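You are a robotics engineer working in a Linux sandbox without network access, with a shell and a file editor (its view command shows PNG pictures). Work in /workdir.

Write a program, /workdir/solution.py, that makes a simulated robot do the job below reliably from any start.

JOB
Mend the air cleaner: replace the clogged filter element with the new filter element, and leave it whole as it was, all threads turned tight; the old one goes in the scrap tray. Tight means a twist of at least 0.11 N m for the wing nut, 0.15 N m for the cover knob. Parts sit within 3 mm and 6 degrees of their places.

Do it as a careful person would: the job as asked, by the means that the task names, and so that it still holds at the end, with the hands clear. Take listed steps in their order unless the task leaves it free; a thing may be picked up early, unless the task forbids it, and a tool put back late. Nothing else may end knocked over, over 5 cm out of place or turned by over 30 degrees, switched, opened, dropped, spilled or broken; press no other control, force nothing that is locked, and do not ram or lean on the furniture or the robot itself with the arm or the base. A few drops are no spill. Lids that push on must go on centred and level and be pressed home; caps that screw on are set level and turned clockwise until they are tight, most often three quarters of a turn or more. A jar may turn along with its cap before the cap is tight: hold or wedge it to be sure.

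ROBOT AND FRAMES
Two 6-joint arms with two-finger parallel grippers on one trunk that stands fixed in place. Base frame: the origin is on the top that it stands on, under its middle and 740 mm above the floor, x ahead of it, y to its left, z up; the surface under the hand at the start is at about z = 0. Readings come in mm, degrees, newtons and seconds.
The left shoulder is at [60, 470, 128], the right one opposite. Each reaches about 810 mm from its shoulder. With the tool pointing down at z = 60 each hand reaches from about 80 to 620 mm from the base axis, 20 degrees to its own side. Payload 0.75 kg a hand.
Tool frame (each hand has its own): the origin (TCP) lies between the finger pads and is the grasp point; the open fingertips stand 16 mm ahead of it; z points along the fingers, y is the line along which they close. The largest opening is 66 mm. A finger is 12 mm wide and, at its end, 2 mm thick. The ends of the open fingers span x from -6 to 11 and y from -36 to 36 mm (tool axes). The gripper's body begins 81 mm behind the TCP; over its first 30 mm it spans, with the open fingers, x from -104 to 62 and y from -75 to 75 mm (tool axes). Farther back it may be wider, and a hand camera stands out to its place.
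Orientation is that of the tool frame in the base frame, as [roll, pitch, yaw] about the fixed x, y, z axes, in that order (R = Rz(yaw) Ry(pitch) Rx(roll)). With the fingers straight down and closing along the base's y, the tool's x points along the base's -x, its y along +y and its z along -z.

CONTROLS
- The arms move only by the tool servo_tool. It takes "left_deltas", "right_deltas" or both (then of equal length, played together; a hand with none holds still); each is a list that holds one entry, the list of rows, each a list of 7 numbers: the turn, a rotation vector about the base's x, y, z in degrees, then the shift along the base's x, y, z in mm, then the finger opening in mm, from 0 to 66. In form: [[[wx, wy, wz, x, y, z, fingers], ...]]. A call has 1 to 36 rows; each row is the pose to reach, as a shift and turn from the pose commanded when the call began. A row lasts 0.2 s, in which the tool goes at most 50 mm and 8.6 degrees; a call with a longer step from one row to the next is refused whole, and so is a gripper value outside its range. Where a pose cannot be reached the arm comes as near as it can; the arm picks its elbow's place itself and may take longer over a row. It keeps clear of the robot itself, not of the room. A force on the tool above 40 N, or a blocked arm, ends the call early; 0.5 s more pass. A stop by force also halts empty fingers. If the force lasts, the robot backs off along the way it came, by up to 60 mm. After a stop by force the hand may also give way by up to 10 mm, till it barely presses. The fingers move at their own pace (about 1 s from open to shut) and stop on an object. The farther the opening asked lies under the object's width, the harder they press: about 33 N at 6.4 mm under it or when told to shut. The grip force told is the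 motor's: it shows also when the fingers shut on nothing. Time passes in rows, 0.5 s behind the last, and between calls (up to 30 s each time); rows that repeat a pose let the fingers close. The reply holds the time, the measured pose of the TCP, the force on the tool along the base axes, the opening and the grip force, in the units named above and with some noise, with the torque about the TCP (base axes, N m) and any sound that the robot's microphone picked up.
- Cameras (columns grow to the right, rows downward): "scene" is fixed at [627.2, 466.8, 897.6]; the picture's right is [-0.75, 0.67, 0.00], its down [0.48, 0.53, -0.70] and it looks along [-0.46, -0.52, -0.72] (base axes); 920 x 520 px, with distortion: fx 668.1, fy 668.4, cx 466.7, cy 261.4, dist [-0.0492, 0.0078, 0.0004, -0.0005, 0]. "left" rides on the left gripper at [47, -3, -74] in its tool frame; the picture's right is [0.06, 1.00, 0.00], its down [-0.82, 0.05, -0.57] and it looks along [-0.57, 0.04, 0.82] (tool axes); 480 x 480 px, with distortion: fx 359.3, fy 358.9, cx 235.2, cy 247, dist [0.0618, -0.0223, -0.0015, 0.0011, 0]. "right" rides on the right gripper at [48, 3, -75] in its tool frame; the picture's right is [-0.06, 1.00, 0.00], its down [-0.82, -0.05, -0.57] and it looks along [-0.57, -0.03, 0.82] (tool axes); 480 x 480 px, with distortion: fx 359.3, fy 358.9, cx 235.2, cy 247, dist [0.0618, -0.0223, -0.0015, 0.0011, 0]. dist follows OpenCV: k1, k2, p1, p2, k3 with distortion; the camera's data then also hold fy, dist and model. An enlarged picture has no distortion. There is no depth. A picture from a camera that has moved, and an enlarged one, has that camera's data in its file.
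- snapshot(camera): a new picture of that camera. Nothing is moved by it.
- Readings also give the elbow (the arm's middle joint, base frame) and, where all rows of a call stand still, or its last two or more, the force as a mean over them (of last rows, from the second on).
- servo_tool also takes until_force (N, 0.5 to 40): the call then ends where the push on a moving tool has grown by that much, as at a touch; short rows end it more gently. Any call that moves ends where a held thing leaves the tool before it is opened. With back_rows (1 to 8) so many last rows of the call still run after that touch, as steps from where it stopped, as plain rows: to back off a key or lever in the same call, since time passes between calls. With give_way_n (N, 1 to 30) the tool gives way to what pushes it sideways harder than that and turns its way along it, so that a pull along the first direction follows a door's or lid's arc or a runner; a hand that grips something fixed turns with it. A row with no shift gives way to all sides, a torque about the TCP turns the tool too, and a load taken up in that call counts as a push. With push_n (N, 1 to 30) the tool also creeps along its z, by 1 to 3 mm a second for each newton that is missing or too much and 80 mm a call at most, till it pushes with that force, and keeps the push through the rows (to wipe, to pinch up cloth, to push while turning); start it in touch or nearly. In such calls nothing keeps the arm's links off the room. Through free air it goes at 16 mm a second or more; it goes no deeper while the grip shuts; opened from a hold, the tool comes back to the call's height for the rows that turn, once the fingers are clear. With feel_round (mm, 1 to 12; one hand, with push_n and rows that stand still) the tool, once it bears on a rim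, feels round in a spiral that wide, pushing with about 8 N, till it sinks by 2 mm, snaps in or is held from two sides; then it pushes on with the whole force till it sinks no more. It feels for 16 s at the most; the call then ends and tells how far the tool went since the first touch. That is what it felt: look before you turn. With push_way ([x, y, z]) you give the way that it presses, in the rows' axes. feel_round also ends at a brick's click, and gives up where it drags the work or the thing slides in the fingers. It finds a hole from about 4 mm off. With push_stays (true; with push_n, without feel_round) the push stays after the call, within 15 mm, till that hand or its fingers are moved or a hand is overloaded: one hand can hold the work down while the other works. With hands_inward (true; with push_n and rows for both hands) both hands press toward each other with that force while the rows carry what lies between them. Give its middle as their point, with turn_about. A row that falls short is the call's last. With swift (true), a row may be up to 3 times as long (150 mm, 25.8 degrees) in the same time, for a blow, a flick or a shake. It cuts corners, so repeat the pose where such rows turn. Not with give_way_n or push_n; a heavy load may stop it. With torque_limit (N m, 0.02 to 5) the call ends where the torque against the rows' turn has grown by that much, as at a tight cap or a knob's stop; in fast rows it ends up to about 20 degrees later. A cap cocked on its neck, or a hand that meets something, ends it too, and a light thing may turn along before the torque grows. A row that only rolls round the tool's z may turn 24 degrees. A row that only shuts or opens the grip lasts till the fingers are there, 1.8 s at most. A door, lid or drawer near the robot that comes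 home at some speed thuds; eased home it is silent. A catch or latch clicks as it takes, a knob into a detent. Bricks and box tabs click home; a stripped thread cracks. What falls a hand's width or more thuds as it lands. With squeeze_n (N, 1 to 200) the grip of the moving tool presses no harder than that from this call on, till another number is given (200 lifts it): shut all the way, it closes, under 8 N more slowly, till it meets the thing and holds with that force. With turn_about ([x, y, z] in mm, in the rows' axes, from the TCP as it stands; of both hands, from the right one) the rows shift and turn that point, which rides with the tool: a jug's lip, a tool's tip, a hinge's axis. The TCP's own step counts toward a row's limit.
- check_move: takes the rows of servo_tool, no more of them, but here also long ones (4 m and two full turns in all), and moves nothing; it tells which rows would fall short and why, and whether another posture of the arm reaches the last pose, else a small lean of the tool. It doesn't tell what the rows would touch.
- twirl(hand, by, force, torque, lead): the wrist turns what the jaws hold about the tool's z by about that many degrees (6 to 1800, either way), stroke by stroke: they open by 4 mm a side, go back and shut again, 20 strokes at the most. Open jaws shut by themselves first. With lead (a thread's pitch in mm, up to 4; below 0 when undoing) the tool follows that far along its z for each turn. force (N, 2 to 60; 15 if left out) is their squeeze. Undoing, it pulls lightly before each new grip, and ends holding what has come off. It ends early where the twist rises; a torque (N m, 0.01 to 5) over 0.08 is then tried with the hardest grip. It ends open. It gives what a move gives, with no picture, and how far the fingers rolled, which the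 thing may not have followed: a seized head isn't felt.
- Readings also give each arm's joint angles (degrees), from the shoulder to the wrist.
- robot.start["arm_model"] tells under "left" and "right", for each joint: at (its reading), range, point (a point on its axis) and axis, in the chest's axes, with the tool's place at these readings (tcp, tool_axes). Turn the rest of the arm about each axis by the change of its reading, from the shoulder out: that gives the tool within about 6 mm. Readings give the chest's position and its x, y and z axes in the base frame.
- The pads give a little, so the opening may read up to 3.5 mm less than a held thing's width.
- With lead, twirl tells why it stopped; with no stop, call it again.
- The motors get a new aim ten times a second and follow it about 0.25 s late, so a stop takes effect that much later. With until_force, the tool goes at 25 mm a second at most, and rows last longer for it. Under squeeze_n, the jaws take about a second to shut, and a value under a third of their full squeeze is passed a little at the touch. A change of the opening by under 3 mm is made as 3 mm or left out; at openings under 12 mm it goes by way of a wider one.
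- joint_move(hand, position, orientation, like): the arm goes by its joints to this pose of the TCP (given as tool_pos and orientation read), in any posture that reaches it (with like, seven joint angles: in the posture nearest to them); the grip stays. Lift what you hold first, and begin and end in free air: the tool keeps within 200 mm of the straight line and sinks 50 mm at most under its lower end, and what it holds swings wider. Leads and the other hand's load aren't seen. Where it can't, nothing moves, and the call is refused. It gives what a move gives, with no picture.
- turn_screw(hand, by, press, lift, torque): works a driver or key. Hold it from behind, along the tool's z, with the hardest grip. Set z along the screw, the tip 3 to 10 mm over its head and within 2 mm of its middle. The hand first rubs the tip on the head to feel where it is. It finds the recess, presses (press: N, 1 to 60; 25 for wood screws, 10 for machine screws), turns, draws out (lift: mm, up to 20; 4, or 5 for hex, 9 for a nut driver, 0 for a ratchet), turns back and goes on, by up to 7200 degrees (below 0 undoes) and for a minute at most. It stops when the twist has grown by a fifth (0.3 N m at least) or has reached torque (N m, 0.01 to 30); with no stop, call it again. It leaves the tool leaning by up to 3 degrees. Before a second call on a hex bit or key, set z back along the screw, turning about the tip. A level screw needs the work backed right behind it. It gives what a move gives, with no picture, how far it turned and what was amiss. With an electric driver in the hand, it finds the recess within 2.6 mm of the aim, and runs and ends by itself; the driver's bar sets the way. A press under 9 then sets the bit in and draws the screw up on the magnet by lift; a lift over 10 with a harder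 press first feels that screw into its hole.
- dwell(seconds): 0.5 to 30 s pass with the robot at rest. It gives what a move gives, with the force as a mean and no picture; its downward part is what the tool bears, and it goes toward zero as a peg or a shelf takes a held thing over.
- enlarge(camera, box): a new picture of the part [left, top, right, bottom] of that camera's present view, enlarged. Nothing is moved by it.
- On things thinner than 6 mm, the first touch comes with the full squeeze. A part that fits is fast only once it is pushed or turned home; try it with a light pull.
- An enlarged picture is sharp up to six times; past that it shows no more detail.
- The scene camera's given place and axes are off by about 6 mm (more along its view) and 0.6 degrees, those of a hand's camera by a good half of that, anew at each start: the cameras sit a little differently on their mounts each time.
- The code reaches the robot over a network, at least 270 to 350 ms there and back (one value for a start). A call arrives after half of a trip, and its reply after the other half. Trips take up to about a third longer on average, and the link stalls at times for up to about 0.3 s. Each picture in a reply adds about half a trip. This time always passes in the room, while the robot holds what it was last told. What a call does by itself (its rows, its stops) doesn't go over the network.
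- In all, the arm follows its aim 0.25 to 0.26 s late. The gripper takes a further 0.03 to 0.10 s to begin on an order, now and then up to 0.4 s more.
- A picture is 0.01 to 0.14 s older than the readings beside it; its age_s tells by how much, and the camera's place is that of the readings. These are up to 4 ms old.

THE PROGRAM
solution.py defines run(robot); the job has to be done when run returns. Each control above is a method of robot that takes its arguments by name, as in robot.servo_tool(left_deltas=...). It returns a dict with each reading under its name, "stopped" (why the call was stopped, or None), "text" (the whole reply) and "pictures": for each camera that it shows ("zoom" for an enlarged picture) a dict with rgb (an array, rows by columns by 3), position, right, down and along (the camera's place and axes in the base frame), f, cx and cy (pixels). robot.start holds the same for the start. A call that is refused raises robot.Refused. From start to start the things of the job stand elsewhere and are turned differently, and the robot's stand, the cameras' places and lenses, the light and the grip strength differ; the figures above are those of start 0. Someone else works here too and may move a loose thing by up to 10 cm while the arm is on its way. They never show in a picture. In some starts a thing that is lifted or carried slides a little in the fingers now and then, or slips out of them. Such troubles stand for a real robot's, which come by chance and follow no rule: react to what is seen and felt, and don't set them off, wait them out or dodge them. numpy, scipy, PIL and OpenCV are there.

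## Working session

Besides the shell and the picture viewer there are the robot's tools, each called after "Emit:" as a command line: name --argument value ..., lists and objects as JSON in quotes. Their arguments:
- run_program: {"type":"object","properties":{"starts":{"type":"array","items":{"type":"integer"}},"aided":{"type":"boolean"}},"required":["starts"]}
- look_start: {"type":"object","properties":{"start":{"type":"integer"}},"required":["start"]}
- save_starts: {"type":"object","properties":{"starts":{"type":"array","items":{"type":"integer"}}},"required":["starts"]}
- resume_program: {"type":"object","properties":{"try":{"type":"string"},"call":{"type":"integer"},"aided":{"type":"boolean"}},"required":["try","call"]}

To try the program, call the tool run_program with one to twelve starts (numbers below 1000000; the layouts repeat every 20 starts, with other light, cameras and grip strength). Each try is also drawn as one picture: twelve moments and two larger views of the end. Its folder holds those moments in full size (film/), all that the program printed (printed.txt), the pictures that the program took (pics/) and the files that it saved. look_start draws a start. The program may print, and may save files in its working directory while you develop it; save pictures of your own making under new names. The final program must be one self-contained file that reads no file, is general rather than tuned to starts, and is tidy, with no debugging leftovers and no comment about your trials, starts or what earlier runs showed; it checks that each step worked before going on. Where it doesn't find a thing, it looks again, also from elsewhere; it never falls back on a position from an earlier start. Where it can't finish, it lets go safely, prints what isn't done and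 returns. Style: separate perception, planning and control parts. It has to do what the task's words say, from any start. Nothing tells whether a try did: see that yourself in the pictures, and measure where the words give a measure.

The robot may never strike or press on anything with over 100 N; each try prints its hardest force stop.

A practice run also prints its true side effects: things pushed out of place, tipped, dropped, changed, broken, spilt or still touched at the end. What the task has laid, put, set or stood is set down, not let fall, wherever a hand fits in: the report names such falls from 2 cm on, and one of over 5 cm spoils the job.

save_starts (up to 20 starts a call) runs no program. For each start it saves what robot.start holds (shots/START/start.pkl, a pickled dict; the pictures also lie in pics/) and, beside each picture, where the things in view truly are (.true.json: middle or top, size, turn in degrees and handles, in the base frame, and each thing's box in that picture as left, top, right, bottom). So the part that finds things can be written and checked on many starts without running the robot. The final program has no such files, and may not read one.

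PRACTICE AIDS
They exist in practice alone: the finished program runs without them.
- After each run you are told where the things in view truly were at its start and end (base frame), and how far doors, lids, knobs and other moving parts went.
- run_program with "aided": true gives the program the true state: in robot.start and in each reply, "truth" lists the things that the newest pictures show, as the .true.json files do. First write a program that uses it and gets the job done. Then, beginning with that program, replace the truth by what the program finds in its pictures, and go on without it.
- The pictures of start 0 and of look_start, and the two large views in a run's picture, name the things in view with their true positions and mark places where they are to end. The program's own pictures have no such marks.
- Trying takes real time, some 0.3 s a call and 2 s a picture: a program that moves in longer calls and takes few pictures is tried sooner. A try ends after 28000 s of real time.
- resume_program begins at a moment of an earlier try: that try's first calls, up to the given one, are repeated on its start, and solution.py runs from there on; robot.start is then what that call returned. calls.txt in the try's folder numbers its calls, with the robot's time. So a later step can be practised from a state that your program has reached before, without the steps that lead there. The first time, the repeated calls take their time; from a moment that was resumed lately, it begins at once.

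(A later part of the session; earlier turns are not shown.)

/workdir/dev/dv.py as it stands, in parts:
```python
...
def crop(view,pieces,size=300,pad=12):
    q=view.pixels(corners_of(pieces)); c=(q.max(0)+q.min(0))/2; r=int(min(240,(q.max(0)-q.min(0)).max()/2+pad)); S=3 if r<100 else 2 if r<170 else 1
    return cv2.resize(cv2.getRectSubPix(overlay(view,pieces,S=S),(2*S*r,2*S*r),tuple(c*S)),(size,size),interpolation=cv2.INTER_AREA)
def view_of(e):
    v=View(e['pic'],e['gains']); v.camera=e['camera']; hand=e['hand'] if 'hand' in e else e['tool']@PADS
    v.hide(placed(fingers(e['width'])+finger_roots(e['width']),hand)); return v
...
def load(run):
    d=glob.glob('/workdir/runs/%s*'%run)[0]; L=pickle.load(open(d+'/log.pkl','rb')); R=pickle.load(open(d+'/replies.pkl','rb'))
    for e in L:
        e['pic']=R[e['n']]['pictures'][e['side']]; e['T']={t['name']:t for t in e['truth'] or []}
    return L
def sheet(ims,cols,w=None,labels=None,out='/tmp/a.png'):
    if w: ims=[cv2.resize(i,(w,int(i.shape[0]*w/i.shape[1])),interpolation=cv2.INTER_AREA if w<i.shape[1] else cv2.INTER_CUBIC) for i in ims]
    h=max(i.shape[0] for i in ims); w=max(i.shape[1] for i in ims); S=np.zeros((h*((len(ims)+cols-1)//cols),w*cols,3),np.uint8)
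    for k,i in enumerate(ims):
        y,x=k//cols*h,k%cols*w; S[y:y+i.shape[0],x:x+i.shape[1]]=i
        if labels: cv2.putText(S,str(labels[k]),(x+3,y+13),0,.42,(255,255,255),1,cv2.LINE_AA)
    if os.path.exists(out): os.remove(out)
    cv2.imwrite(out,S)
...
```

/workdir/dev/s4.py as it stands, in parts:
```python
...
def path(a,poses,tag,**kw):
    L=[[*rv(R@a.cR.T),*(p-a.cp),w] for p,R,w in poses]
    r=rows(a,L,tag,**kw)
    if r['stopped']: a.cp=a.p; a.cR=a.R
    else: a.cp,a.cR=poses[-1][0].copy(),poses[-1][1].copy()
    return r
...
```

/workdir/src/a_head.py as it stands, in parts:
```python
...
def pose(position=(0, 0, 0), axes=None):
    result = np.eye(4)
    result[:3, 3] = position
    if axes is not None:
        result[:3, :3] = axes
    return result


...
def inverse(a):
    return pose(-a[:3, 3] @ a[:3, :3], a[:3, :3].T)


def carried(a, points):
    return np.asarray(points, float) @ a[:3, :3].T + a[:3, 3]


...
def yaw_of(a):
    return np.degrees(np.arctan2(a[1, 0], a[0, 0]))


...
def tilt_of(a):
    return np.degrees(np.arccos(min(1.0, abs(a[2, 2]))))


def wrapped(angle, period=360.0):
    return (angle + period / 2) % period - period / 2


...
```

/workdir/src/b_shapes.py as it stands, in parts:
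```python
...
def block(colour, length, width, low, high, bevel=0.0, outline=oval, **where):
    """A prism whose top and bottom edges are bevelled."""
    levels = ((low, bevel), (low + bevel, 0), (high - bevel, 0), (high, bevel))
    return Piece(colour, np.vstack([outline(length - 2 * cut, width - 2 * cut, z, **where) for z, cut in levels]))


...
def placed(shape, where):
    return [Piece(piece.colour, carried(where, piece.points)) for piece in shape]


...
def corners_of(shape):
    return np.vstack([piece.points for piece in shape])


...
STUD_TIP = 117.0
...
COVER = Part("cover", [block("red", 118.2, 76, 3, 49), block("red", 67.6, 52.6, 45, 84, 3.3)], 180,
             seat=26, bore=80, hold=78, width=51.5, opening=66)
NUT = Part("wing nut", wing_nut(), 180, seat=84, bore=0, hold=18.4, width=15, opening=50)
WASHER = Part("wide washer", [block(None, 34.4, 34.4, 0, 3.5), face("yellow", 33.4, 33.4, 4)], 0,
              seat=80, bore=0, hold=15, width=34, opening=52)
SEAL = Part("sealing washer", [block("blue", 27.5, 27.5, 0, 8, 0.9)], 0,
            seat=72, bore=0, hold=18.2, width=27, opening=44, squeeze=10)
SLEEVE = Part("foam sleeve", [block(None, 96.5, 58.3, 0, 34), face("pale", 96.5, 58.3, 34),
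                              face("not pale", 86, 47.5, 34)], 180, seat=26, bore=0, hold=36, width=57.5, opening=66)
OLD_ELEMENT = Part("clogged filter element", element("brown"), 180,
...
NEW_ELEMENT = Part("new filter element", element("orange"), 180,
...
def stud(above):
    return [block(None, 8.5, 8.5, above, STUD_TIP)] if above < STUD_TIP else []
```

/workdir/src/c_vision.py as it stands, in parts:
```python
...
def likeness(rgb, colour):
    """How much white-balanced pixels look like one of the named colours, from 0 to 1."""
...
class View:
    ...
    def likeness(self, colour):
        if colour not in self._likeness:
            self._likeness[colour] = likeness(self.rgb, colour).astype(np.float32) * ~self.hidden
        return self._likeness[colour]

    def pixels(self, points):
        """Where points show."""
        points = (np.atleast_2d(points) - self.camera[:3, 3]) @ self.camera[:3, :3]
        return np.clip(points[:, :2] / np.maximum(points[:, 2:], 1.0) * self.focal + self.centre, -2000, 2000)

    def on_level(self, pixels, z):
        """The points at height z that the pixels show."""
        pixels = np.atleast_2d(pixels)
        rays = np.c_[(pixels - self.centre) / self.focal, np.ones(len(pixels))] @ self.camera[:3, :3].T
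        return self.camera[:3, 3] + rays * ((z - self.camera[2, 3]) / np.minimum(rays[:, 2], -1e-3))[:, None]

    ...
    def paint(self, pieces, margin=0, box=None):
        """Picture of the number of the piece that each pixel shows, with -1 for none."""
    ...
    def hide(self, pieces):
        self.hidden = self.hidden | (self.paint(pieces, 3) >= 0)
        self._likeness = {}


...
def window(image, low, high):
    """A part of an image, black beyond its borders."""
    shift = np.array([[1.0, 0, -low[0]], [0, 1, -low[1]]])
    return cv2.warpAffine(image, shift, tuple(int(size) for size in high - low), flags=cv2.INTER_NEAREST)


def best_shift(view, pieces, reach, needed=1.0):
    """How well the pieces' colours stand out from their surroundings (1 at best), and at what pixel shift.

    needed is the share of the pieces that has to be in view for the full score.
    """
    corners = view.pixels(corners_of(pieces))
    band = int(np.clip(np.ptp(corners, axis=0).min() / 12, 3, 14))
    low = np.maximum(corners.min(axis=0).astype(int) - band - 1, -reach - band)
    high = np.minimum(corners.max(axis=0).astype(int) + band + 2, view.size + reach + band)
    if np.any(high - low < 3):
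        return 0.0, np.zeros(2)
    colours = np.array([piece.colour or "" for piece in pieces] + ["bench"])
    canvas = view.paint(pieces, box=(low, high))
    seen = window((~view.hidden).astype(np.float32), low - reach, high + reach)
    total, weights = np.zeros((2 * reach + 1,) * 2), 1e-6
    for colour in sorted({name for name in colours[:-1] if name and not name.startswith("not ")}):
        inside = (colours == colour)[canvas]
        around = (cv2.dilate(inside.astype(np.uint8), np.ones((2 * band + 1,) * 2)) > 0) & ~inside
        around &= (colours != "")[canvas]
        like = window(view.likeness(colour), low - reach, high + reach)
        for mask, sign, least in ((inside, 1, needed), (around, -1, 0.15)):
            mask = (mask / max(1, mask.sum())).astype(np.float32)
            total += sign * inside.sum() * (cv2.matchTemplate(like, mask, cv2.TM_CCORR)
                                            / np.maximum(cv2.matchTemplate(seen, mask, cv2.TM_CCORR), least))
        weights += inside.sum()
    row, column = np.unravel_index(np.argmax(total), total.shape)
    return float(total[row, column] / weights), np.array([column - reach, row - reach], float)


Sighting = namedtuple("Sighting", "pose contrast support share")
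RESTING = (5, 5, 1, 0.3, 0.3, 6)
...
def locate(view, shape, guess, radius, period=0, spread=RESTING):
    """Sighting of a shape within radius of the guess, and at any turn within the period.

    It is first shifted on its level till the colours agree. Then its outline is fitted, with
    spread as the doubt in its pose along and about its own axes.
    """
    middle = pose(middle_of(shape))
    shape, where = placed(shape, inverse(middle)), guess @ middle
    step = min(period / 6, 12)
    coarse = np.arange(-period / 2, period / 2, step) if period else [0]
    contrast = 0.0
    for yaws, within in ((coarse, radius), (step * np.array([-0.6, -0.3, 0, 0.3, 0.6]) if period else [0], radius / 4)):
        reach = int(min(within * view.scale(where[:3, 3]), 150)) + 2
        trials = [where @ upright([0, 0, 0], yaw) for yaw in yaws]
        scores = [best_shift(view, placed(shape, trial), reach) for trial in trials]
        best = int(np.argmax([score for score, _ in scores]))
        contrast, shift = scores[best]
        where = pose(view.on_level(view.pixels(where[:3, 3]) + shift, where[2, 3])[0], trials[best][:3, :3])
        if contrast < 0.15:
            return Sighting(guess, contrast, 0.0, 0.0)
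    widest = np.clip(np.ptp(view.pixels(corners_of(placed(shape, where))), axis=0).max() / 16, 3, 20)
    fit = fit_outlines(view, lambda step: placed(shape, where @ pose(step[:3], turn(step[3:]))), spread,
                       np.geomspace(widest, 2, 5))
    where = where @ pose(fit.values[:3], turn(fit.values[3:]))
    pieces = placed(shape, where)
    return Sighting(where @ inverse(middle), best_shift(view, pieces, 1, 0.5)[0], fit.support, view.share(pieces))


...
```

```bash
cd /workdir; python3 - <<'E'
p='/workdir/src/c_vision.py'; s=open(p).read()
a=s.index('def best_shift'); b=s.index('Sighting = namedtuple')
s=s[:a]+'''Match = namedtuple("Match", "merit contrast shift")


def best_match(view, pieces, reach):
    """The pixel shift at which the pieces' colours stand out best from their surroundings.

    The contrast is 1 at best. For the merit, what is hidden counts neither for nor against.
    """
    corners = view.pixels(corners_of(pieces))
    band = int(np.clip(np.ptp(corners, axis=0).min() / 12, 3, 14))
    low = np.maximum(corners.min(axis=0).astype(int) - band - 1, -reach - band)
    high = np.minimum(corners.max(axis=0).astype(int) + band + 2, view.size + reach + band)
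    if np.any(high - low < 3):
        return Match(0.0, 0.0, np.zeros(2))
    colours = np.array([piece.colour or "" for piece in pieces] + ["bench"])
    canvas = view.paint(pieces, box=(low, high))
    seen = window((~view.hidden).astype(np.float32), low - reach, high + reach)

    def total(image, mask):
        return cv2.matchTemplate(image, mask.astype(np.float32), cv2.TM_CCORR)

    gain, shown, area = np.zeros((2 * reach + 1,) * 2), np.zeros((2 * reach + 1,) * 2), 1
    for colour in sorted({name for name in colours[:-1] if name and not name.startswith("not ")}):
        inside = (colours == colour)[canvas]
        around = (cv2.dilate(inside.astype(np.uint8), np.ones((2 * band + 1,) * 2)) > 0) & ~inside
        around &= (colours != "")[canvas]
        like = window(view.likeness(colour), low - reach, high + reach)
        visible = total(seen, inside)
        gain += total(like, inside) - visible * total(like, around) / (total(seen, around) + 5)
        shown += visible
        area += inside.sum()
    merit = (gain - 0.4 * shown) / area
    best = np.unravel_index(np.argmax(merit), merit.shape)
    return Match(merit[best], float(gain[best] / max(shown[best], 0.3 * area)), np.array(best[::-1], float) - reach)


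'''+s[b:]
s=s.replace('''        scores = [best_shift(view, placed(shape, trial), reach) for trial in trials]
        best = int(np.argmax([score for score, _ in scores]))
        contrast, shift = scores[best]
        where = pose(view.on_level(view.pixels(where[:3, 3]) + shift, where[2, 3])[0], trials[best][:3, :3])
        if contrast < 0.15:
            return Sighting(guess, contrast, 0.0, 0.0)
''','''        match, where = max(((best_match(view, placed(shape, trial), reach), trial) for trial in trials),
                           key=lambda pair: pair[0].merit)
        if match.contrast < 0.3:
            return Sighting(guess, match.contrast, 0.0, 0.0)
        where[:3, 3] = view.on_level(view.pixels(where[:3, 3]) + match.shift, where[2, 3])[0]
''').replace("    contrast = 0.0\n","").replace("best_shift(view, pieces, 1, 0.5)[0]","best_match(view, pieces, 1).contrast")
open(p,'w').write(s)
p='/workdir/src/b_shapes.py'; s=open(p).read()
s=s.replace("block(None, 8.5, 8.5, above, STUD_TIP)","block(None, 6, 6, above, STUD_TIP)")
open(p,'w').write(s)
E
cat > dev/t_see.py <<'E'
"""redo the logged locate calls offline: t_see.py runprefix namepart callerpart [max]"""
from dv import *
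NAMES={p.name:p for p in (KNOB,COVER,NUT,WASHER,SEAL,SLEEVE,OLD_ELEMENT,NEW_ELEMENT)}
ims=[];lab=[]; quiet=os.environ.get('Q')
for d in sorted(glob.glob('/workdir/runs/%s*'%sys.argv[1])):
    L=load(os.path.basename(d)+'/'[:0]) if False else None
    L=pickle.load(open(d+'/log.pkl','rb')); R=pickle.load(open(d+'/replies.pkl','rb')); C=pickle.load(open(d+'/bench.pkl','rb'))['cleaner']
    for e in L:
        e['pic']=R[e['n']]['pictures'][e['side']]; T={t['name']:t for t in e['truth'] or []}
        for name,guess,P,q,a,k in e['seen']:
            if sys.argv[2] not in name or sys.argv[3] not in e['by'] or name not in NAMES: continue
            p=NAMES[name]; v=view_of(e)
            if 'on_stud' in e['by'].split('<')[0]: v.hide(placed(stud(guess[2,3]+(8 if p is NUT else p.height)),C))
            if 'sleeve' in e['by'].split('<')[0]: v.hide(placed(stud(26),C))
            r=locate(v,p.shape,guess,*a,**k); t=T.get('air cleaner cover' if p is COVER else name); err=''
            if t: F=inverse(e['frame'])@r.pose; err='%s yaw %.1f tilt %.1f/%s'%(np.round(carried(F,[0,0,p.height/2])-t['centre'],1),wrapped(yaw_of(F)-t['yaw'],p.period) if p.period else 0,tilt_of(F),t.get('tilt'))
            if not quiet or min(r[1:3])<float(quiet):
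                print(d[-8:],e['n'],name[:8],e['by'].split('<')[0],'c%.2f s%.2f v%.2f'%r[1:],err)
                ims.append(crop(v,placed(p.shape,r.pose),260)); lab.append('%s %d c%.2f s%.2f'%(d[-7:],e['n'],*r[1:3]))
n=int(sys.argv[4]) if len(sys.argv)>4 else 12
if ims: ix=np.unique(np.linspace(0,len(ims)-1,n).astype(int)); sheet([ims[i] for i in ix],6,labels=[lab[i] for i in ix])
E
cd dev; python3 t_see.py 026 nut stud
```

```text
6_start0 223 wing nut see_on_stud c0.72 s0.77 v0.58 [ 0.5  0.3 -1.7] yaw -0.4 tilt 0.2/0
6_start0 236 wing nut see_on_stud c0.73 s0.83 v0.67 [ 0.5  0.8 -1.1] yaw -0.1 tilt 0.1/0
6_start0 248 wing nut see_on_stud c0.72 s0.74 v0.57 [ 0.3  0.3 -2. ] yaw -0.9 tilt 0.1/0
6_start4 226 wing nut see_on_stud c0.68 s0.74 v0.58 [-0.7  0.9 -0.4] yaw 0.5 tilt 0.0/0
6_start6 226 wing nut see_on_stud c0.72 s0.86 v0.59 [ 0.2  1.6 -0.5] yaw 0.2 tilt 0.1/0
```

View /tmp/a.png

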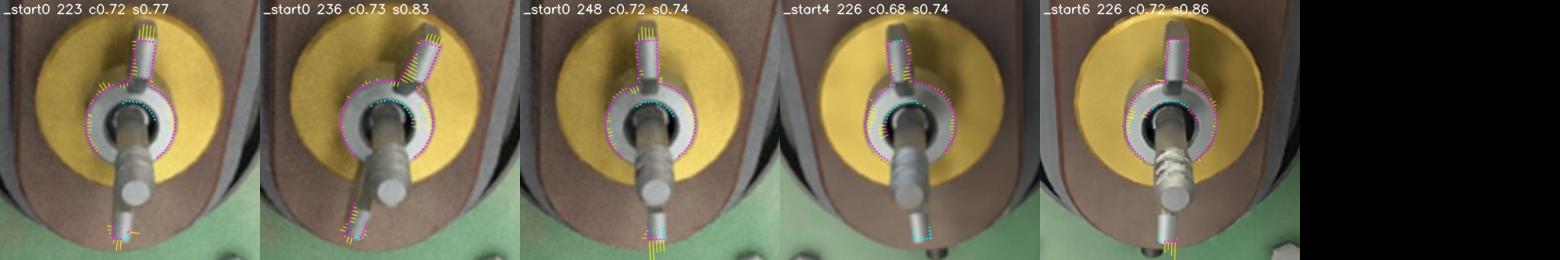

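```bash
cd /workdir && wc -l src/*.py dev/*.py && cat src/a_head.py src/b_shapes.py
```

```text
    94 src/a_head.py
   132 src/b_shapes.py
   325 src/c_vision.py
    98 src/d_plan.py
    46 src/e_chain.py
   250 src/f_arm.py
   399 src/g_job.py
    69 dev/dv.py
    25 dev/e.py
    20 dev/e1.py
    17 dev/e2.py
    20 dev/geo.py
    82 dev/hook.py
    19 dev/kin.py
    69 dev/lib0.py
     6 dev/m_job.py
     6 dev/m_survey.py
    17 dev/mont.py
    43 dev/plate0.py
     7 dev/replay.py
    66 dev/s4.py
    19 dev/t_band.py
    19 dev/t_clean.py
    36 dev/t_err.py
    18 dev/t_err2.py
    21 dev/t_find.py
    20 dev/t_fing.py
    12 dev/t_fing2.py
    13 dev/t_fric.py
     8 dev/t_gl.py
     9 dev/t_map.py
    12 dev/t_nut.py
     6 dev/t_res.py
    21 dev/t_see.py
    32 dev/t_shape.py
    15 dev/t_st.py
    52 dev/x1.py
    57 dev/x2.py
    73 dev/x3.py
    52 dev/x4.py
    51 dev/x5.py
    78 dev/x6.py
    99 dev/x7.py
    15 dev/x8.py
  2548 total
"""Replace the clogged filter element of an air cleaner with a two-armed robot.

Lengths are in mm and angles in degrees. Poses are 4 x 4 matrices.
"""
from collections import namedtuple

import cv2
import numpy as np
from scipy.optimize import least_squares
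from scipy.spatial.transform import Rotation


class Trouble(Exception):
    """A step could not be done."""


# ======================================================================
# Geometry
# ======================================================================

def turn(vector):
    """Rotation matrix of a rotation vector."""
    return cv2.Rodrigues(np.radians(np.asarray(vector, float)))[0]


def turn_vector(matrix):
    return Rotation.from_matrix(matrix).as_rotvec(degrees=True)


def axes_of(directions):
    """Rotation matrix with these three rounded directions as its columns."""
    return Rotation.from_matrix(np.array(directions, float).T).as_matrix()


def pose(position=(0, 0, 0), axes=None):
    result = np.eye(4)
    result[:3, 3] = position
    if axes is not None:
        result[:3, :3] = axes
    return result


def upright(position, yaw=0.0):
    """Pose of a thing that stands level, with its long side along the yaw."""
    return pose(position, turn([0, 0, yaw]))


def downward(position, heading):
    """Hand pose with the fingers straight down and the camera looking along the heading."""
    return pose(position, turn([0, 0, heading]) @ np.diag([-1.0, 1.0, -1.0]))


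def inverse(a):
    return pose(-a[:3, 3] @ a[:3, :3], a[:3, :3].T)


def carried(a, points):
    return np.asarray(points, float) @ a[:3, :3].T + a[:3, 3]


def nudged(a, step):
    """The pose shifted by step[:3] and turned about its own origin by step[3:]."""
    step = np.asarray(step, float)
    axes = turn(step[3:]) @ a[:3, :3] if len(step) > 3 else a[:3, :3]
    return pose(a[:3, 3] + step[:3], axes)


def gap(a, b):
    """The step that takes pose a to pose b."""
    return np.r_[b[:3, 3] - a[:3, 3], turn_vector(b[:3, :3] @ a[:3, :3].T)]


def yaw_of(a):
    return np.degrees(np.arctan2(a[1, 0], a[0, 0]))


def heading_of(hand):
    return np.degrees(np.arctan2(-hand[1, 0], -hand[0, 0]))


def tilt_of(a):
    return np.degrees(np.arccos(min(1.0, abs(a[2, 2]))))


def wrapped(angle, period=360.0):
    return (angle + period / 2) % period - period / 2


def along(heading):
    return np.array([np.cos(np.radians(heading)), np.sin(np.radians(heading)), 0.0])


def norm(vector):
    return float(np.linalg.norm(vector))


# ======================================================================
# Shapes of the things: convex pieces, listed from the bottom up, with the
# origin under the middle and x along the long side. A piece without a
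# colour only hides what lies behind it.
# ======================================================================

Piece = namedtuple("Piece", "colour points")


def oval(length, width, z, centre=(0, 0)):
    """Level outline with half-round ends; a circle if length and width are equal."""
    angles = np.radians(np.r_[np.linspace(-90, 90, 17), np.linspace(90, 270, 17)])
    ends = np.repeat([1, -1], 17) * (length - width) / 2
    return np.c_[centre[0] + ends + width / 2 * np.cos(angles),
                 centre[1] + width / 2 * np.sin(angles), np.full(34, float(z))]


def oblong(length, width, z):
    return np.array([[i * length / 2, j * width / 2, z] for i, j in ((1, 1), (-1, 1), (-1, -1), (1, -1))], float)


def block(colour, length, width, low, high, bevel=0.0, outline=oval, **where):
    """A prism whose top and bottom edges are bevelled."""
    levels = ((low, bevel), (low + bevel, 0), (high - bevel, 0), (high, bevel))
    return Piece(colour, np.vstack([outline(length - 2 * cut, width - 2 * cut, z, **where) for z, cut in levels]))


def face(colour, length, width, z):
    return Piece(colour, oval(length, width, z))


def placed(shape, where):
    return [Piece(piece.colour, carried(where, piece.points)) for piece in shape]


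def plain(shape):
    return [Piece(None, piece.points) for piece in shape]


def corners_of(shape):
    return np.vstack([piece.points for piece in shape])


def mirrored(piece, axis):
    return [piece, Piece(piece.colour, piece.points * (1 - 2 * np.eye(3)[axis]))]


def fingers(opening):
    """Both fingers in the hand's axes."""
    corners = np.array([[x, y, 16.2] for x in (5.7, -4.2) for y in (-0.1, 1.6)]
                       + [[x, y, -54] for x in (21.1, -25.5) for y in (4.9, 28.2)])
    return mirrored(Piece("black", corners + [0, opening / 2, 0]), 1)


def finger_roots(opening):
    corners = np.array([[x, y, z] for x in (24, -30) for y in (22, 60) for z in (-44, -60)])
    return mirrored(Piece(None, corners + [0, opening / 2, 0]), 1)


def element(colour):
    return [block(None, 83, 45, 0, 41), block(colour, 83.5, 45.6, 41, 46, 0.9)]


def star_knob():
    levels = ((15.8, 4.4), (17.4, 7), (17.4, 18.4), (14.3, 22))
    return [block("black", 18, 18, 0, 6)] + [
        Piece("black", np.array([radius * along(phase + angle) + [0, 0, z]
                                 for radius, z in levels for angle in range(0, 360, 60)])) for phase in (0, 30)]


def wing_nut():
    """Its upright faces mirror what lies around, so only those that look up have a colour."""
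    crest = [(4.5, 7.8), (13, 17.3), (17.7, 17.3)]
    sides, top = (np.array([[x, y, z] for x, z in profile for y in (-1.4, 1.4)])
                  for profile in (crest + [(19, 12), (7, 1)], crest))
    return ([block(None, 15.8, 15.8, 0, 7.8)] + mirrored(Piece(None, sides), 0)
            + [face("grey", 15.8, 15.8, 7.8), face("not grey", 8.8, 8.8, 7.8)] + mirrored(Piece("grey", top), 0))


PLATE = [block("green", 190, 120, 0, 10, 0.5, oblong)] + [
    block("grey", 8.7, 8.7, 10, 16.5, 0.8, centre=(i * 83.1, j * 48.1)) for i in (1, -1) for j in (1, -1)
] + [block(None, 127, 84, 10, 30)]
STUD_TIP = 117.0
TRAY = [block(None, 160, 120, 0, 30, 0, oblong), Piece("grey", oblong(158, 118, 30))]
TRAY_FLOOR = 4.0
POST = [block(None, 90, 90, 0, 500)]


class Part:
    """A loose part of the cleaner.

    period: the turn after which it looks the same (0 if round); seat: the height of its underside on
    the cleaner; bore: how far above that its hole meets the stud; hold: the height of the hand above its
    underside; width, opening, squeeze: how it is gripped.
    """

    def __init__(self, name, shape, period, seat, bore, hold, width, opening, squeeze=200):
        self.name, self.shape, self.period = name, shape, period
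        self.seat, self.bore, self.hold = seat, bore, hold
        self.width, self.opening, self.squeeze = width, opening, squeeze
        self.height = corners_of(shape)[:, 2].max()
        self.flat = period == 180 and width > 40  # the fingers line up with its sides
        self.colour = next(piece.colour for piece in shape if piece.colour)


KNOB = Part("cover knob", star_knob(), 30, seat=110, bore=0, hold=21, width=33, opening=50)
COVER = Part("cover", [block("red", 118.2, 76, 3, 49), block("red", 67.6, 52.6, 45, 84, 3.3)], 180,
             seat=26, bore=80, hold=78, width=51.5, opening=66)
NUT = Part("wing nut", wing_nut(), 180, seat=84, bore=0, hold=18.4, width=15, opening=50)
WASHER = Part("wide washer", [block(None, 34.4, 34.4, 0, 3.5), face("yellow", 33.4, 33.4, 4)], 0,
              seat=80, bore=0, hold=15, width=34, opening=52)
SEAL = Part("sealing washer", [block("blue", 27.5, 27.5, 0, 8, 0.9)], 0,
            seat=72, bore=0, hold=18.2, width=27, opening=44, squeeze=10)
SLEEVE = Part("foam sleeve", [block(None, 96.5, 58.3, 0, 34), face("pale", 96.5, 58.3, 34),
                              face("not pale", 86, 47.5, 34)], 180, seat=26, bore=0, hold=36, width=57.5, opening=66)
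OLD_ELEMENT = Part("clogged filter element", element("brown"), 180,
                   seat=26, bore=42, hold=53.5, width=44.6, opening=54, squeeze=12)
NEW_ELEMENT = Part("new filter element", element("orange"), 180,
                   seat=26, bore=42, hold=53.5, width=44.6, opening=54, squeeze=12)
TIGHT = {NUT: 0.11, KNOB: 0.15}  # N m
PITCH = 1.05


def stack(*parts):
    """The cleaner with these parts in their places."""
    return PLATE + [piece for part in parts for piece in placed(part.shape, pose([0, 0, part.seat]))]


def stud(above):
    return [block(None, 6, 6, above, STUD_TIP)] if above < STUD_TIP else []
```

```bash
cd /workdir && cat src/c_vision.py
```

```text
# ======================================================================
# Perception: pictures, colours and outline fits
# ======================================================================

WOOD = np.array([200.0, 170.0, 122.0])


def ramp(value, zero, one):
    return np.clip((value - zero) / (one - zero), 0, 1)


def likeness(rgb, colour):
    """How much white-balanced pixels look like one of the named colours, from 0 to 1."""
    if colour.startswith("not "):
        return 1 - likeness(rgb, colour[4:])
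    red, green, blue = np.moveaxis(np.maximum(rgb, 0) + 4.0, -1, 0)
    warm, cool = np.log(red / green), np.log(blue / green)
    if colour == "wood":
        return ramp(warm, 0.0, 0.06) * ramp(warm, 0.45, 0.35) * ramp(cool, -0.14, -0.22) * ramp(green, 40, 60)
    if colour == "pale":
        return ramp(blue, 60, 130) * ramp(cool, -0.24, -0.12)
    if colour == "green":
        return ramp(warm, 0.0, -0.14) * ramp(cool, 0.15, 0.0)
    if colour == "red":
        return ramp(warm, 0.42, 0.62) * ramp(cool + 0.1 * warm, -0.34, -0.2)
    if colour == "orange":
        return ramp(warm, 0.38, 0.55) * ramp(cool, -0.12, -0.26) * ramp(red, 70, 110)
    if colour == "brown":
        return ramp(warm, 0.08, 0.18) * ramp(cool, -0.27, -0.17) * ramp(red, 200, 160)
    if colour == "yellow":
        return ramp(cool, -0.5, -0.75) * ramp(warm, 0.5, 0.35)
    if colour == "blue":
        return ramp(cool, 0.2, 0.4)
    if colour == "grey":
        return ramp(cool, -0.24, -0.12) * ramp(cool, 0.35, 0.25) * ramp(np.abs(warm), 0.2, 0.1)
    if colour == "black":
        return ramp(red, 125, 85) * ramp(warm, 0.6, 0.4) * ramp(warm, -0.25, -0.12)
    raise ValueError(colour)


class View:
    """A picture without lens distortion, balanced on the colour of the bench.

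    camera is the pose that it was taken from and hidden marks the pixels that show nothing of use.
    """

    def __init__(self, picture, gains=None):
        self.focal = np.array([picture["f"], picture.get("fy", picture["f"])], float)
        self.centre = np.array([picture["cx"], picture["cy"]], float)
        self.camera = pose(picture["position"], axes_of([picture["right"], picture["down"], picture["along"]]))
        rgb = np.asarray(picture["rgb"], np.float32)
        self.size = np.array(rgb.shape[1::-1])
        self.hidden = np.zeros(rgb.shape[:2], bool)
        if np.any(picture.get("dist", 0)):
            lens = np.array([[self.focal[0], 0, self.centre[0]], [0, self.focal[1], self.centre[1]], [0, 0, 1]])
            x, y = cv2.initUndistortRectifyMap(lens, np.array(picture["dist"], float), None, lens,
                                               tuple(self.size), cv2.CV_32FC1)
            rgb = cv2.remap(rgb, x, y, cv2.INTER_CUBIC, borderMode=cv2.BORDER_REPLICATE)
            self.hidden = (x < 0) | (y < 0) | (x > self.size[0] - 1) | (y > self.size[1] - 1)
        self.gains = self._balance(rgb, gains)
        self.rgb = rgb * self.gains.astype(np.float32)
        self._likeness = {}

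    @staticmethod
    def _balance(rgb, earlier):
        pixels = np.maximum(rgb[::3, ::3].reshape(-1, 3), 1)
        warm, cool = np.log(pixels[:, 0] / pixels[:, 1]), np.log(pixels[:, 2] / pixels[:, 1])
        wood = (warm > 0.03) & (warm < 0.32) & (cool < -0.17) & (cool > -0.55) & (pixels[:, 1] > 80)
        if wood.mean() < 0.08:
            return np.ones(3) if earlier is None else earlier
        return WOOD / np.median(pixels[wood], axis=0)

    def likeness(self, colour):
        if colour not in self._likeness:
            self._likeness[colour] = likeness(self.rgb, colour).astype(np.float32) * ~self.hidden
        return self._likeness[colour]

    def pixels(self, points):
        """Where points show."""
        points = (np.atleast_2d(points) - self.camera[:3, 3]) @ self.camera[:3, :3]
        return np.clip(points[:, :2] / np.maximum(points[:, 2:], 1.0) * self.focal + self.centre, -2000, 2000)

    def on_level(self, pixels, z):
        """The points at height z that the pixels show."""
        pixels = np.atleast_2d(pixels)
        rays = np.c_[(pixels - self.centre) / self.focal, np.ones(len(pixels))] @ self.camera[:3, :3].T
        return self.camera[:3, 3] + rays * ((z - self.camera[2, 3]) / np.minimum(rays[:, 2], -1e-3))[:, None]

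    def scale(self, point):
        """Pixels for one mm at a point."""
        return self.focal[0] / max(1.0, (point - self.camera[:3, 3]) @ self.camera[:3, 2])

    def paint(self, pieces, margin=0, box=None):
        """Picture of the number of the piece that each pixel shows, with -1 for none."""
        low, high = (np.zeros(2, int), self.size) if box is None else box
        canvas = np.full((high - low)[::-1], -1, np.int16)
        for number, piece in enumerate(pieces):
            hull = cv2.convexHull(np.round((self.pixels(piece.points) - low) * 8).astype(np.int32))
            cv2.fillConvexPoly(canvas, hull, number, shift=3)
            if margin:
                cv2.polylines(canvas, [hull], True, number, 2 * margin, shift=3)
        return canvas

    def share(self, pieces):
        """How much of the coloured pieces is in view."""
        points = corners_of([piece for piece in pieces if piece.colour])
        area = cv2.contourArea(cv2.convexHull(self.pixels(points).astype(np.float32)))
        return min(1.0, np.sum((self.paint([Piece(None, points)]) >= 0) & ~self.hidden) / max(area, 1.0))

    def hide(self, pieces):
        self.hidden = self.hidden | (self.paint(pieces, 3) >= 0)
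        self._likeness = {}


Edges = namedtuple("Edges", "piece start end share normal pixel")
Fit = namedtuple("Fit", "values support error count")


def visible_edges(view, pieces):
    """Points along the outlines of the coloured pieces where two colours should meet."""
    canvas = view.paint(pieces)
    canvas[view.hidden] = len(pieces)
    canvas = np.pad(canvas, 1, constant_values=len(pieces))
    colours = np.array([piece.colour or "" for piece in pieces] + ["hidden", "bench"])
    found = []
    for number in np.flatnonzero(colours[:-2] != ""):
        corners = view.pixels(pieces[number].points)
        start = cv2.convexHull(corners.astype(np.float32), returnPoints=False)[:, 0]
        end = np.roll(start, -1)
        sides = corners[end] - corners[start]
        lengths = np.maximum(np.linalg.norm(sides, axis=1), 1e-6)
        marks = np.r_[0, np.cumsum(lengths)]
        spots = np.arange(0, marks[-1] - 0.01, np.clip(marks[-1] / 120, 2, 6))
        side = np.searchsorted(marks, spots, side="right") - 1
        share = (spots - marks[side]) / lengths[side]
        normal = sides[side][:, ::-1] * [1, -1] / lengths[side][:, None]
        pixel = corners[start[side]] + sides[side] * share[:, None]
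        keep = np.ones(len(spots), bool)
        for offset in (-3, -1.5, 1.5, 3.5):
            x, y = np.clip(np.round(pixel + normal * offset).astype(int) + 1, 0, view.size + 1).T
            shown = canvas[y, x]
            same = colours[shown] == pieces[number].colour
            keep &= same if offset < 0 else ~same & (shown < number)
        found.append([column[keep] for column in
                      (np.full(len(spots), number), start[side], end[side], share, normal, pixel)])
    return Edges(*(np.concatenate(column) for column in zip(*found)))


def edge_offsets(view, pieces, edges, reach):
    """How far along its normal each edge point truly lies; NaN where no such edge shows."""
    steps = np.arange(-reach - 4, reach + 4.01, 0.5)
    lines = edges.pixel[:, None] + edges.normal[:, None] * steps[:, None]
    sideways = (edges.normal[:, ::-1] * [1, -1])[:, None]
    profile = np.mean([cv2.remap(view.rgb, (lines + k * sideways).astype(np.float32), None, cv2.INTER_LINEAR,
                                 borderMode=cv2.BORDER_REPLICATE) for k in (-1, 0, 1)], axis=0)
    inside = np.zeros(profile.shape[:2])
    for number in np.unique(edges.piece):
        rows = edges.piece == number
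        inside[rows] = likeness(profile[rows], pieces[number].colour)
    total = np.cumsum(inside, axis=1)
    middle = np.arange(8, len(steps) - 8)
    contrast = (total[:, middle - 1] - total[:, middle - 7] - total[:, middle + 6] + total[:, middle]) / 6
    best = np.argmax(contrast - 0.25 * (steps[middle] / reach) ** 2, axis=1)
    rows = np.arange(len(best))
    window = profile[rows[:, None], middle[best][:, None] + np.arange(-5, 6)]
    change = window[:, 0] - window[:, -1]
    share = np.einsum("nkc,nc->nk", window - window[:, -1:], change) / (np.sum(change ** 2, axis=1)[:, None] + 1)
    offset = steps[middle[best]] + (np.clip(share, 0, 1).sum(axis=1) - 5.5) / 2
    return np.where(contrast[rows, best] > 0.4, offset, np.nan)


def fit_outlines(view, scene, spread, reaches, start=None):
    """Find the values for which the pieces scene(values) match the picture.

    spread is the expected size of each value and reaches are the search widths of the rounds in pixels.
    """
    spread = np.asarray(spread, float)
    values = np.zeros(len(spread)) if start is None else np.array(start, float)
    result = Fit(values, 0.0, np.inf, 0)
    for reach in reaches:
        pieces = scene(values)
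        edges = visible_edges(view, pieces)
        if len(edges.piece) < 12:
            return Fit(values, 0.0, np.inf, 0)
        offsets = edge_offsets(view, pieces, edges, reach)
        seen = np.isfinite(offsets)
        if seen.sum() < 10:
            return Fit(values, 0.0, np.inf, 0)
        first = np.cumsum([0] + [len(piece.points) for piece in pieces])[edges.piece]

        def outward(trial):
            corners = view.pixels(corners_of(scene(trial)))
            share = edges.share[:, None]
            pixel = corners[first + edges.start] * (1 - share) + corners[first + edges.end] * share
            return np.sum((pixel - edges.pixel) * edges.normal, axis=1)[seen]

        slopes = np.array([outward(values + 0.05 * step) / 0.05 for step in np.eye(len(values))]).T
        step, misses = np.zeros(len(values)), offsets[seen]
        for scale in np.geomspace(reach, 0.25 + reach / 8, 6):
            weights = 1 / (1 + (misses / scale) ** 2) ** 2
            normal = slopes.T * weights @ slopes + np.diag(spread ** -2)
            step = np.linalg.solve(normal, slopes.T * weights @ offsets[seen] - values / spread ** 2)
            misses = offsets[seen] - slopes @ step
        values = values + step
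        close = np.abs(misses) < 1.5
        result = Fit(values, float(close.sum() / len(seen)), float(np.median(np.abs(misses))), int(close.sum()))
    return result


def window(image, low, high):
    """A part of an image, black beyond its borders."""
    shift = np.array([[1.0, 0, -low[0]], [0, 1, -low[1]]])
    return cv2.warpAffine(image, shift, tuple(int(size) for size in high - low), flags=cv2.INTER_NEAREST)


Match = namedtuple("Match", "merit contrast shift")


def best_match(view, pieces, reach):
    """The pixel shift at which the pieces' colours stand out best from their surroundings.

    The contrast is 1 at best. For the merit, what is hidden counts neither for nor against.
    """
    corners = view.pixels(corners_of(pieces))
    band = int(np.clip(np.ptp(corners, axis=0).min() / 12, 3, 14))
    low = np.maximum(corners.min(axis=0).astype(int) - band - 1, -reach - band)
    high = np.minimum(corners.max(axis=0).astype(int) + band + 2, view.size + reach + band)
    if np.any(high - low < 3):
        return Match(0.0, 0.0, np.zeros(2))
    colours = np.array([piece.colour or "" for piece in pieces] + ["bench"])
    canvas = view.paint(pieces, box=(low, high))
    seen = window((~view.hidden).astype(np.float32), low - reach, high + reach)

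    def total(image, mask):
        return cv2.matchTemplate(image, mask.astype(np.float32), cv2.TM_CCORR)

    gain, shown, area = np.zeros((2 * reach + 1,) * 2), np.zeros((2 * reach + 1,) * 2), 1
    for colour in sorted({name for name in colours[:-1] if name and not name.startswith("not ")}):
        inside = (colours == colour)[canvas]
        around = (cv2.dilate(inside.astype(np.uint8), np.ones((2 * band + 1,) * 2)) > 0) & ~inside
        around &= (colours != "")[canvas]
        like = window(view.likeness(colour), low - reach, high + reach)
        visible = total(seen, inside)
        gain += total(like, inside) - visible * total(like, around) / (total(seen, around) + 5)
        shown += visible
        area += inside.sum()
    merit = (gain - 0.4 * shown) / area
    best = np.unravel_index(np.argmax(merit), merit.shape)
    return Match(merit[best], float(gain[best] / max(shown[best], 0.3 * area)), np.array(best[::-1], float) - reach)


Sighting = namedtuple("Sighting", "pose contrast support share")
RESTING = (5, 5, 1, 0.3, 0.3, 6)


def middle_of(shape):
    """The point on the shape's axis at the height of what shows of it."""
    return np.array([0, 0, corners_of([piece for piece in shape if piece.colour])[:, 2].mean()])


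def locate(view, shape, guess, radius, period=0, spread=RESTING):
    """Sighting of a shape within radius of the guess, and at any turn within the period.

    It is first shifted on its level till the colours agree. Then its outline is fitted, with
    spread as the doubt in its pose along and about its own axes.
    """
    middle = pose(middle_of(shape))
    shape, where = placed(shape, inverse(middle)), guess @ middle
    step = min(period / 6, 12)
    coarse = np.arange(-period / 2, period / 2, step) if period else [0]
    for yaws, within in ((coarse, radius), (step * np.array([-0.6, -0.3, 0, 0.3, 0.6]) if period else [0], radius / 4)):
        reach = int(min(within * view.scale(where[:3, 3]), 150)) + 2
        trials = [where @ upright([0, 0, 0], yaw) for yaw in yaws]
        match, where = max(((best_match(view, placed(shape, trial), reach), trial) for trial in trials),
                           key=lambda pair: pair[0].merit)
        if match.contrast < 0.3:
            return Sighting(guess, match.contrast, 0.0, 0.0)
        where[:3, 3] = view.on_level(view.pixels(where[:3, 3]) + match.shift, where[2, 3])[0]
    widest = np.clip(np.ptp(view.pixels(corners_of(placed(shape, where))), axis=0).max() / 16, 3, 20)
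    fit = fit_outlines(view, lambda step: placed(shape, where @ pose(step[:3], turn(step[3:]))), spread,
                       np.geomspace(widest, 2, 5))
    where = where @ pose(fit.values[:3], turn(fit.values[3:]))
    pieces = placed(shape, where)
    return Sighting(where @ inverse(middle), best_match(view, pieces, 1).contrast, fit.support, view.share(pieces))


def patches(view, shape, colour, level=0.0):
    """Places on a level where a patch of that colour and of about the shape's size shows."""
    coloured = [piece for piece in shape if piece.colour == colour]
    middle = middle_of(coloured)
    mask = cv2.morphologyEx((view.likeness(colour) > 0.5).astype(np.uint8), cv2.MORPH_CLOSE, np.ones((3, 3)))
    _, _, boxes, centres = cv2.connectedComponentsWithStats(mask)
    found = []
    for area, centre in zip(boxes[1:, cv2.CC_STAT_AREA], centres[1:]):
        place = view.on_level(centre, level + middle[2])[0] - middle
        if area >= 20 and norm(place) < 650:
            if 0.25 < area / max(1, np.sum(view.paint(placed(coloured, pose(place))) >= 0)) < 2.5:
                found.append(place)
    return found


def find(view, shape, colour, period, near=None, spread=RESTING):
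    """The pose of a shape that stands on the bench anywhere in the view, or None."""
    places = patches(view, shape, colour)
    if near is not None:
        places.sort(key=lambda place: norm(place - near[:3, 3]))
    radius = np.ptp(corners_of(shape)[:, 1]) / 2
    for place in places[:8]:
        sighting = locate(view, shape, upright(place, 0 if near is None else yaw_of(near)), radius, period, spread)
        if sighting.contrast > 0.65 and sighting.support > 0.7 and sighting.share > 0.8:
            return sighting.pose
    return None


def convincing(sighting):
    return sighting.contrast > 0.5 and sighting.support > 0.55


def fit_mount(view, told, opening):
    """The camera's true pose on the hand, from where the fingers show."""
    fit = fit_outlines(view, lambda step: placed(fingers(opening), view.camera @ inverse(nudged(told, step))),
                       [3, 3, 3, 0.3, 0.3, 0.3], (25, 25, 12, 6, 3, 2))
    return nudged(told, fit.values)
```

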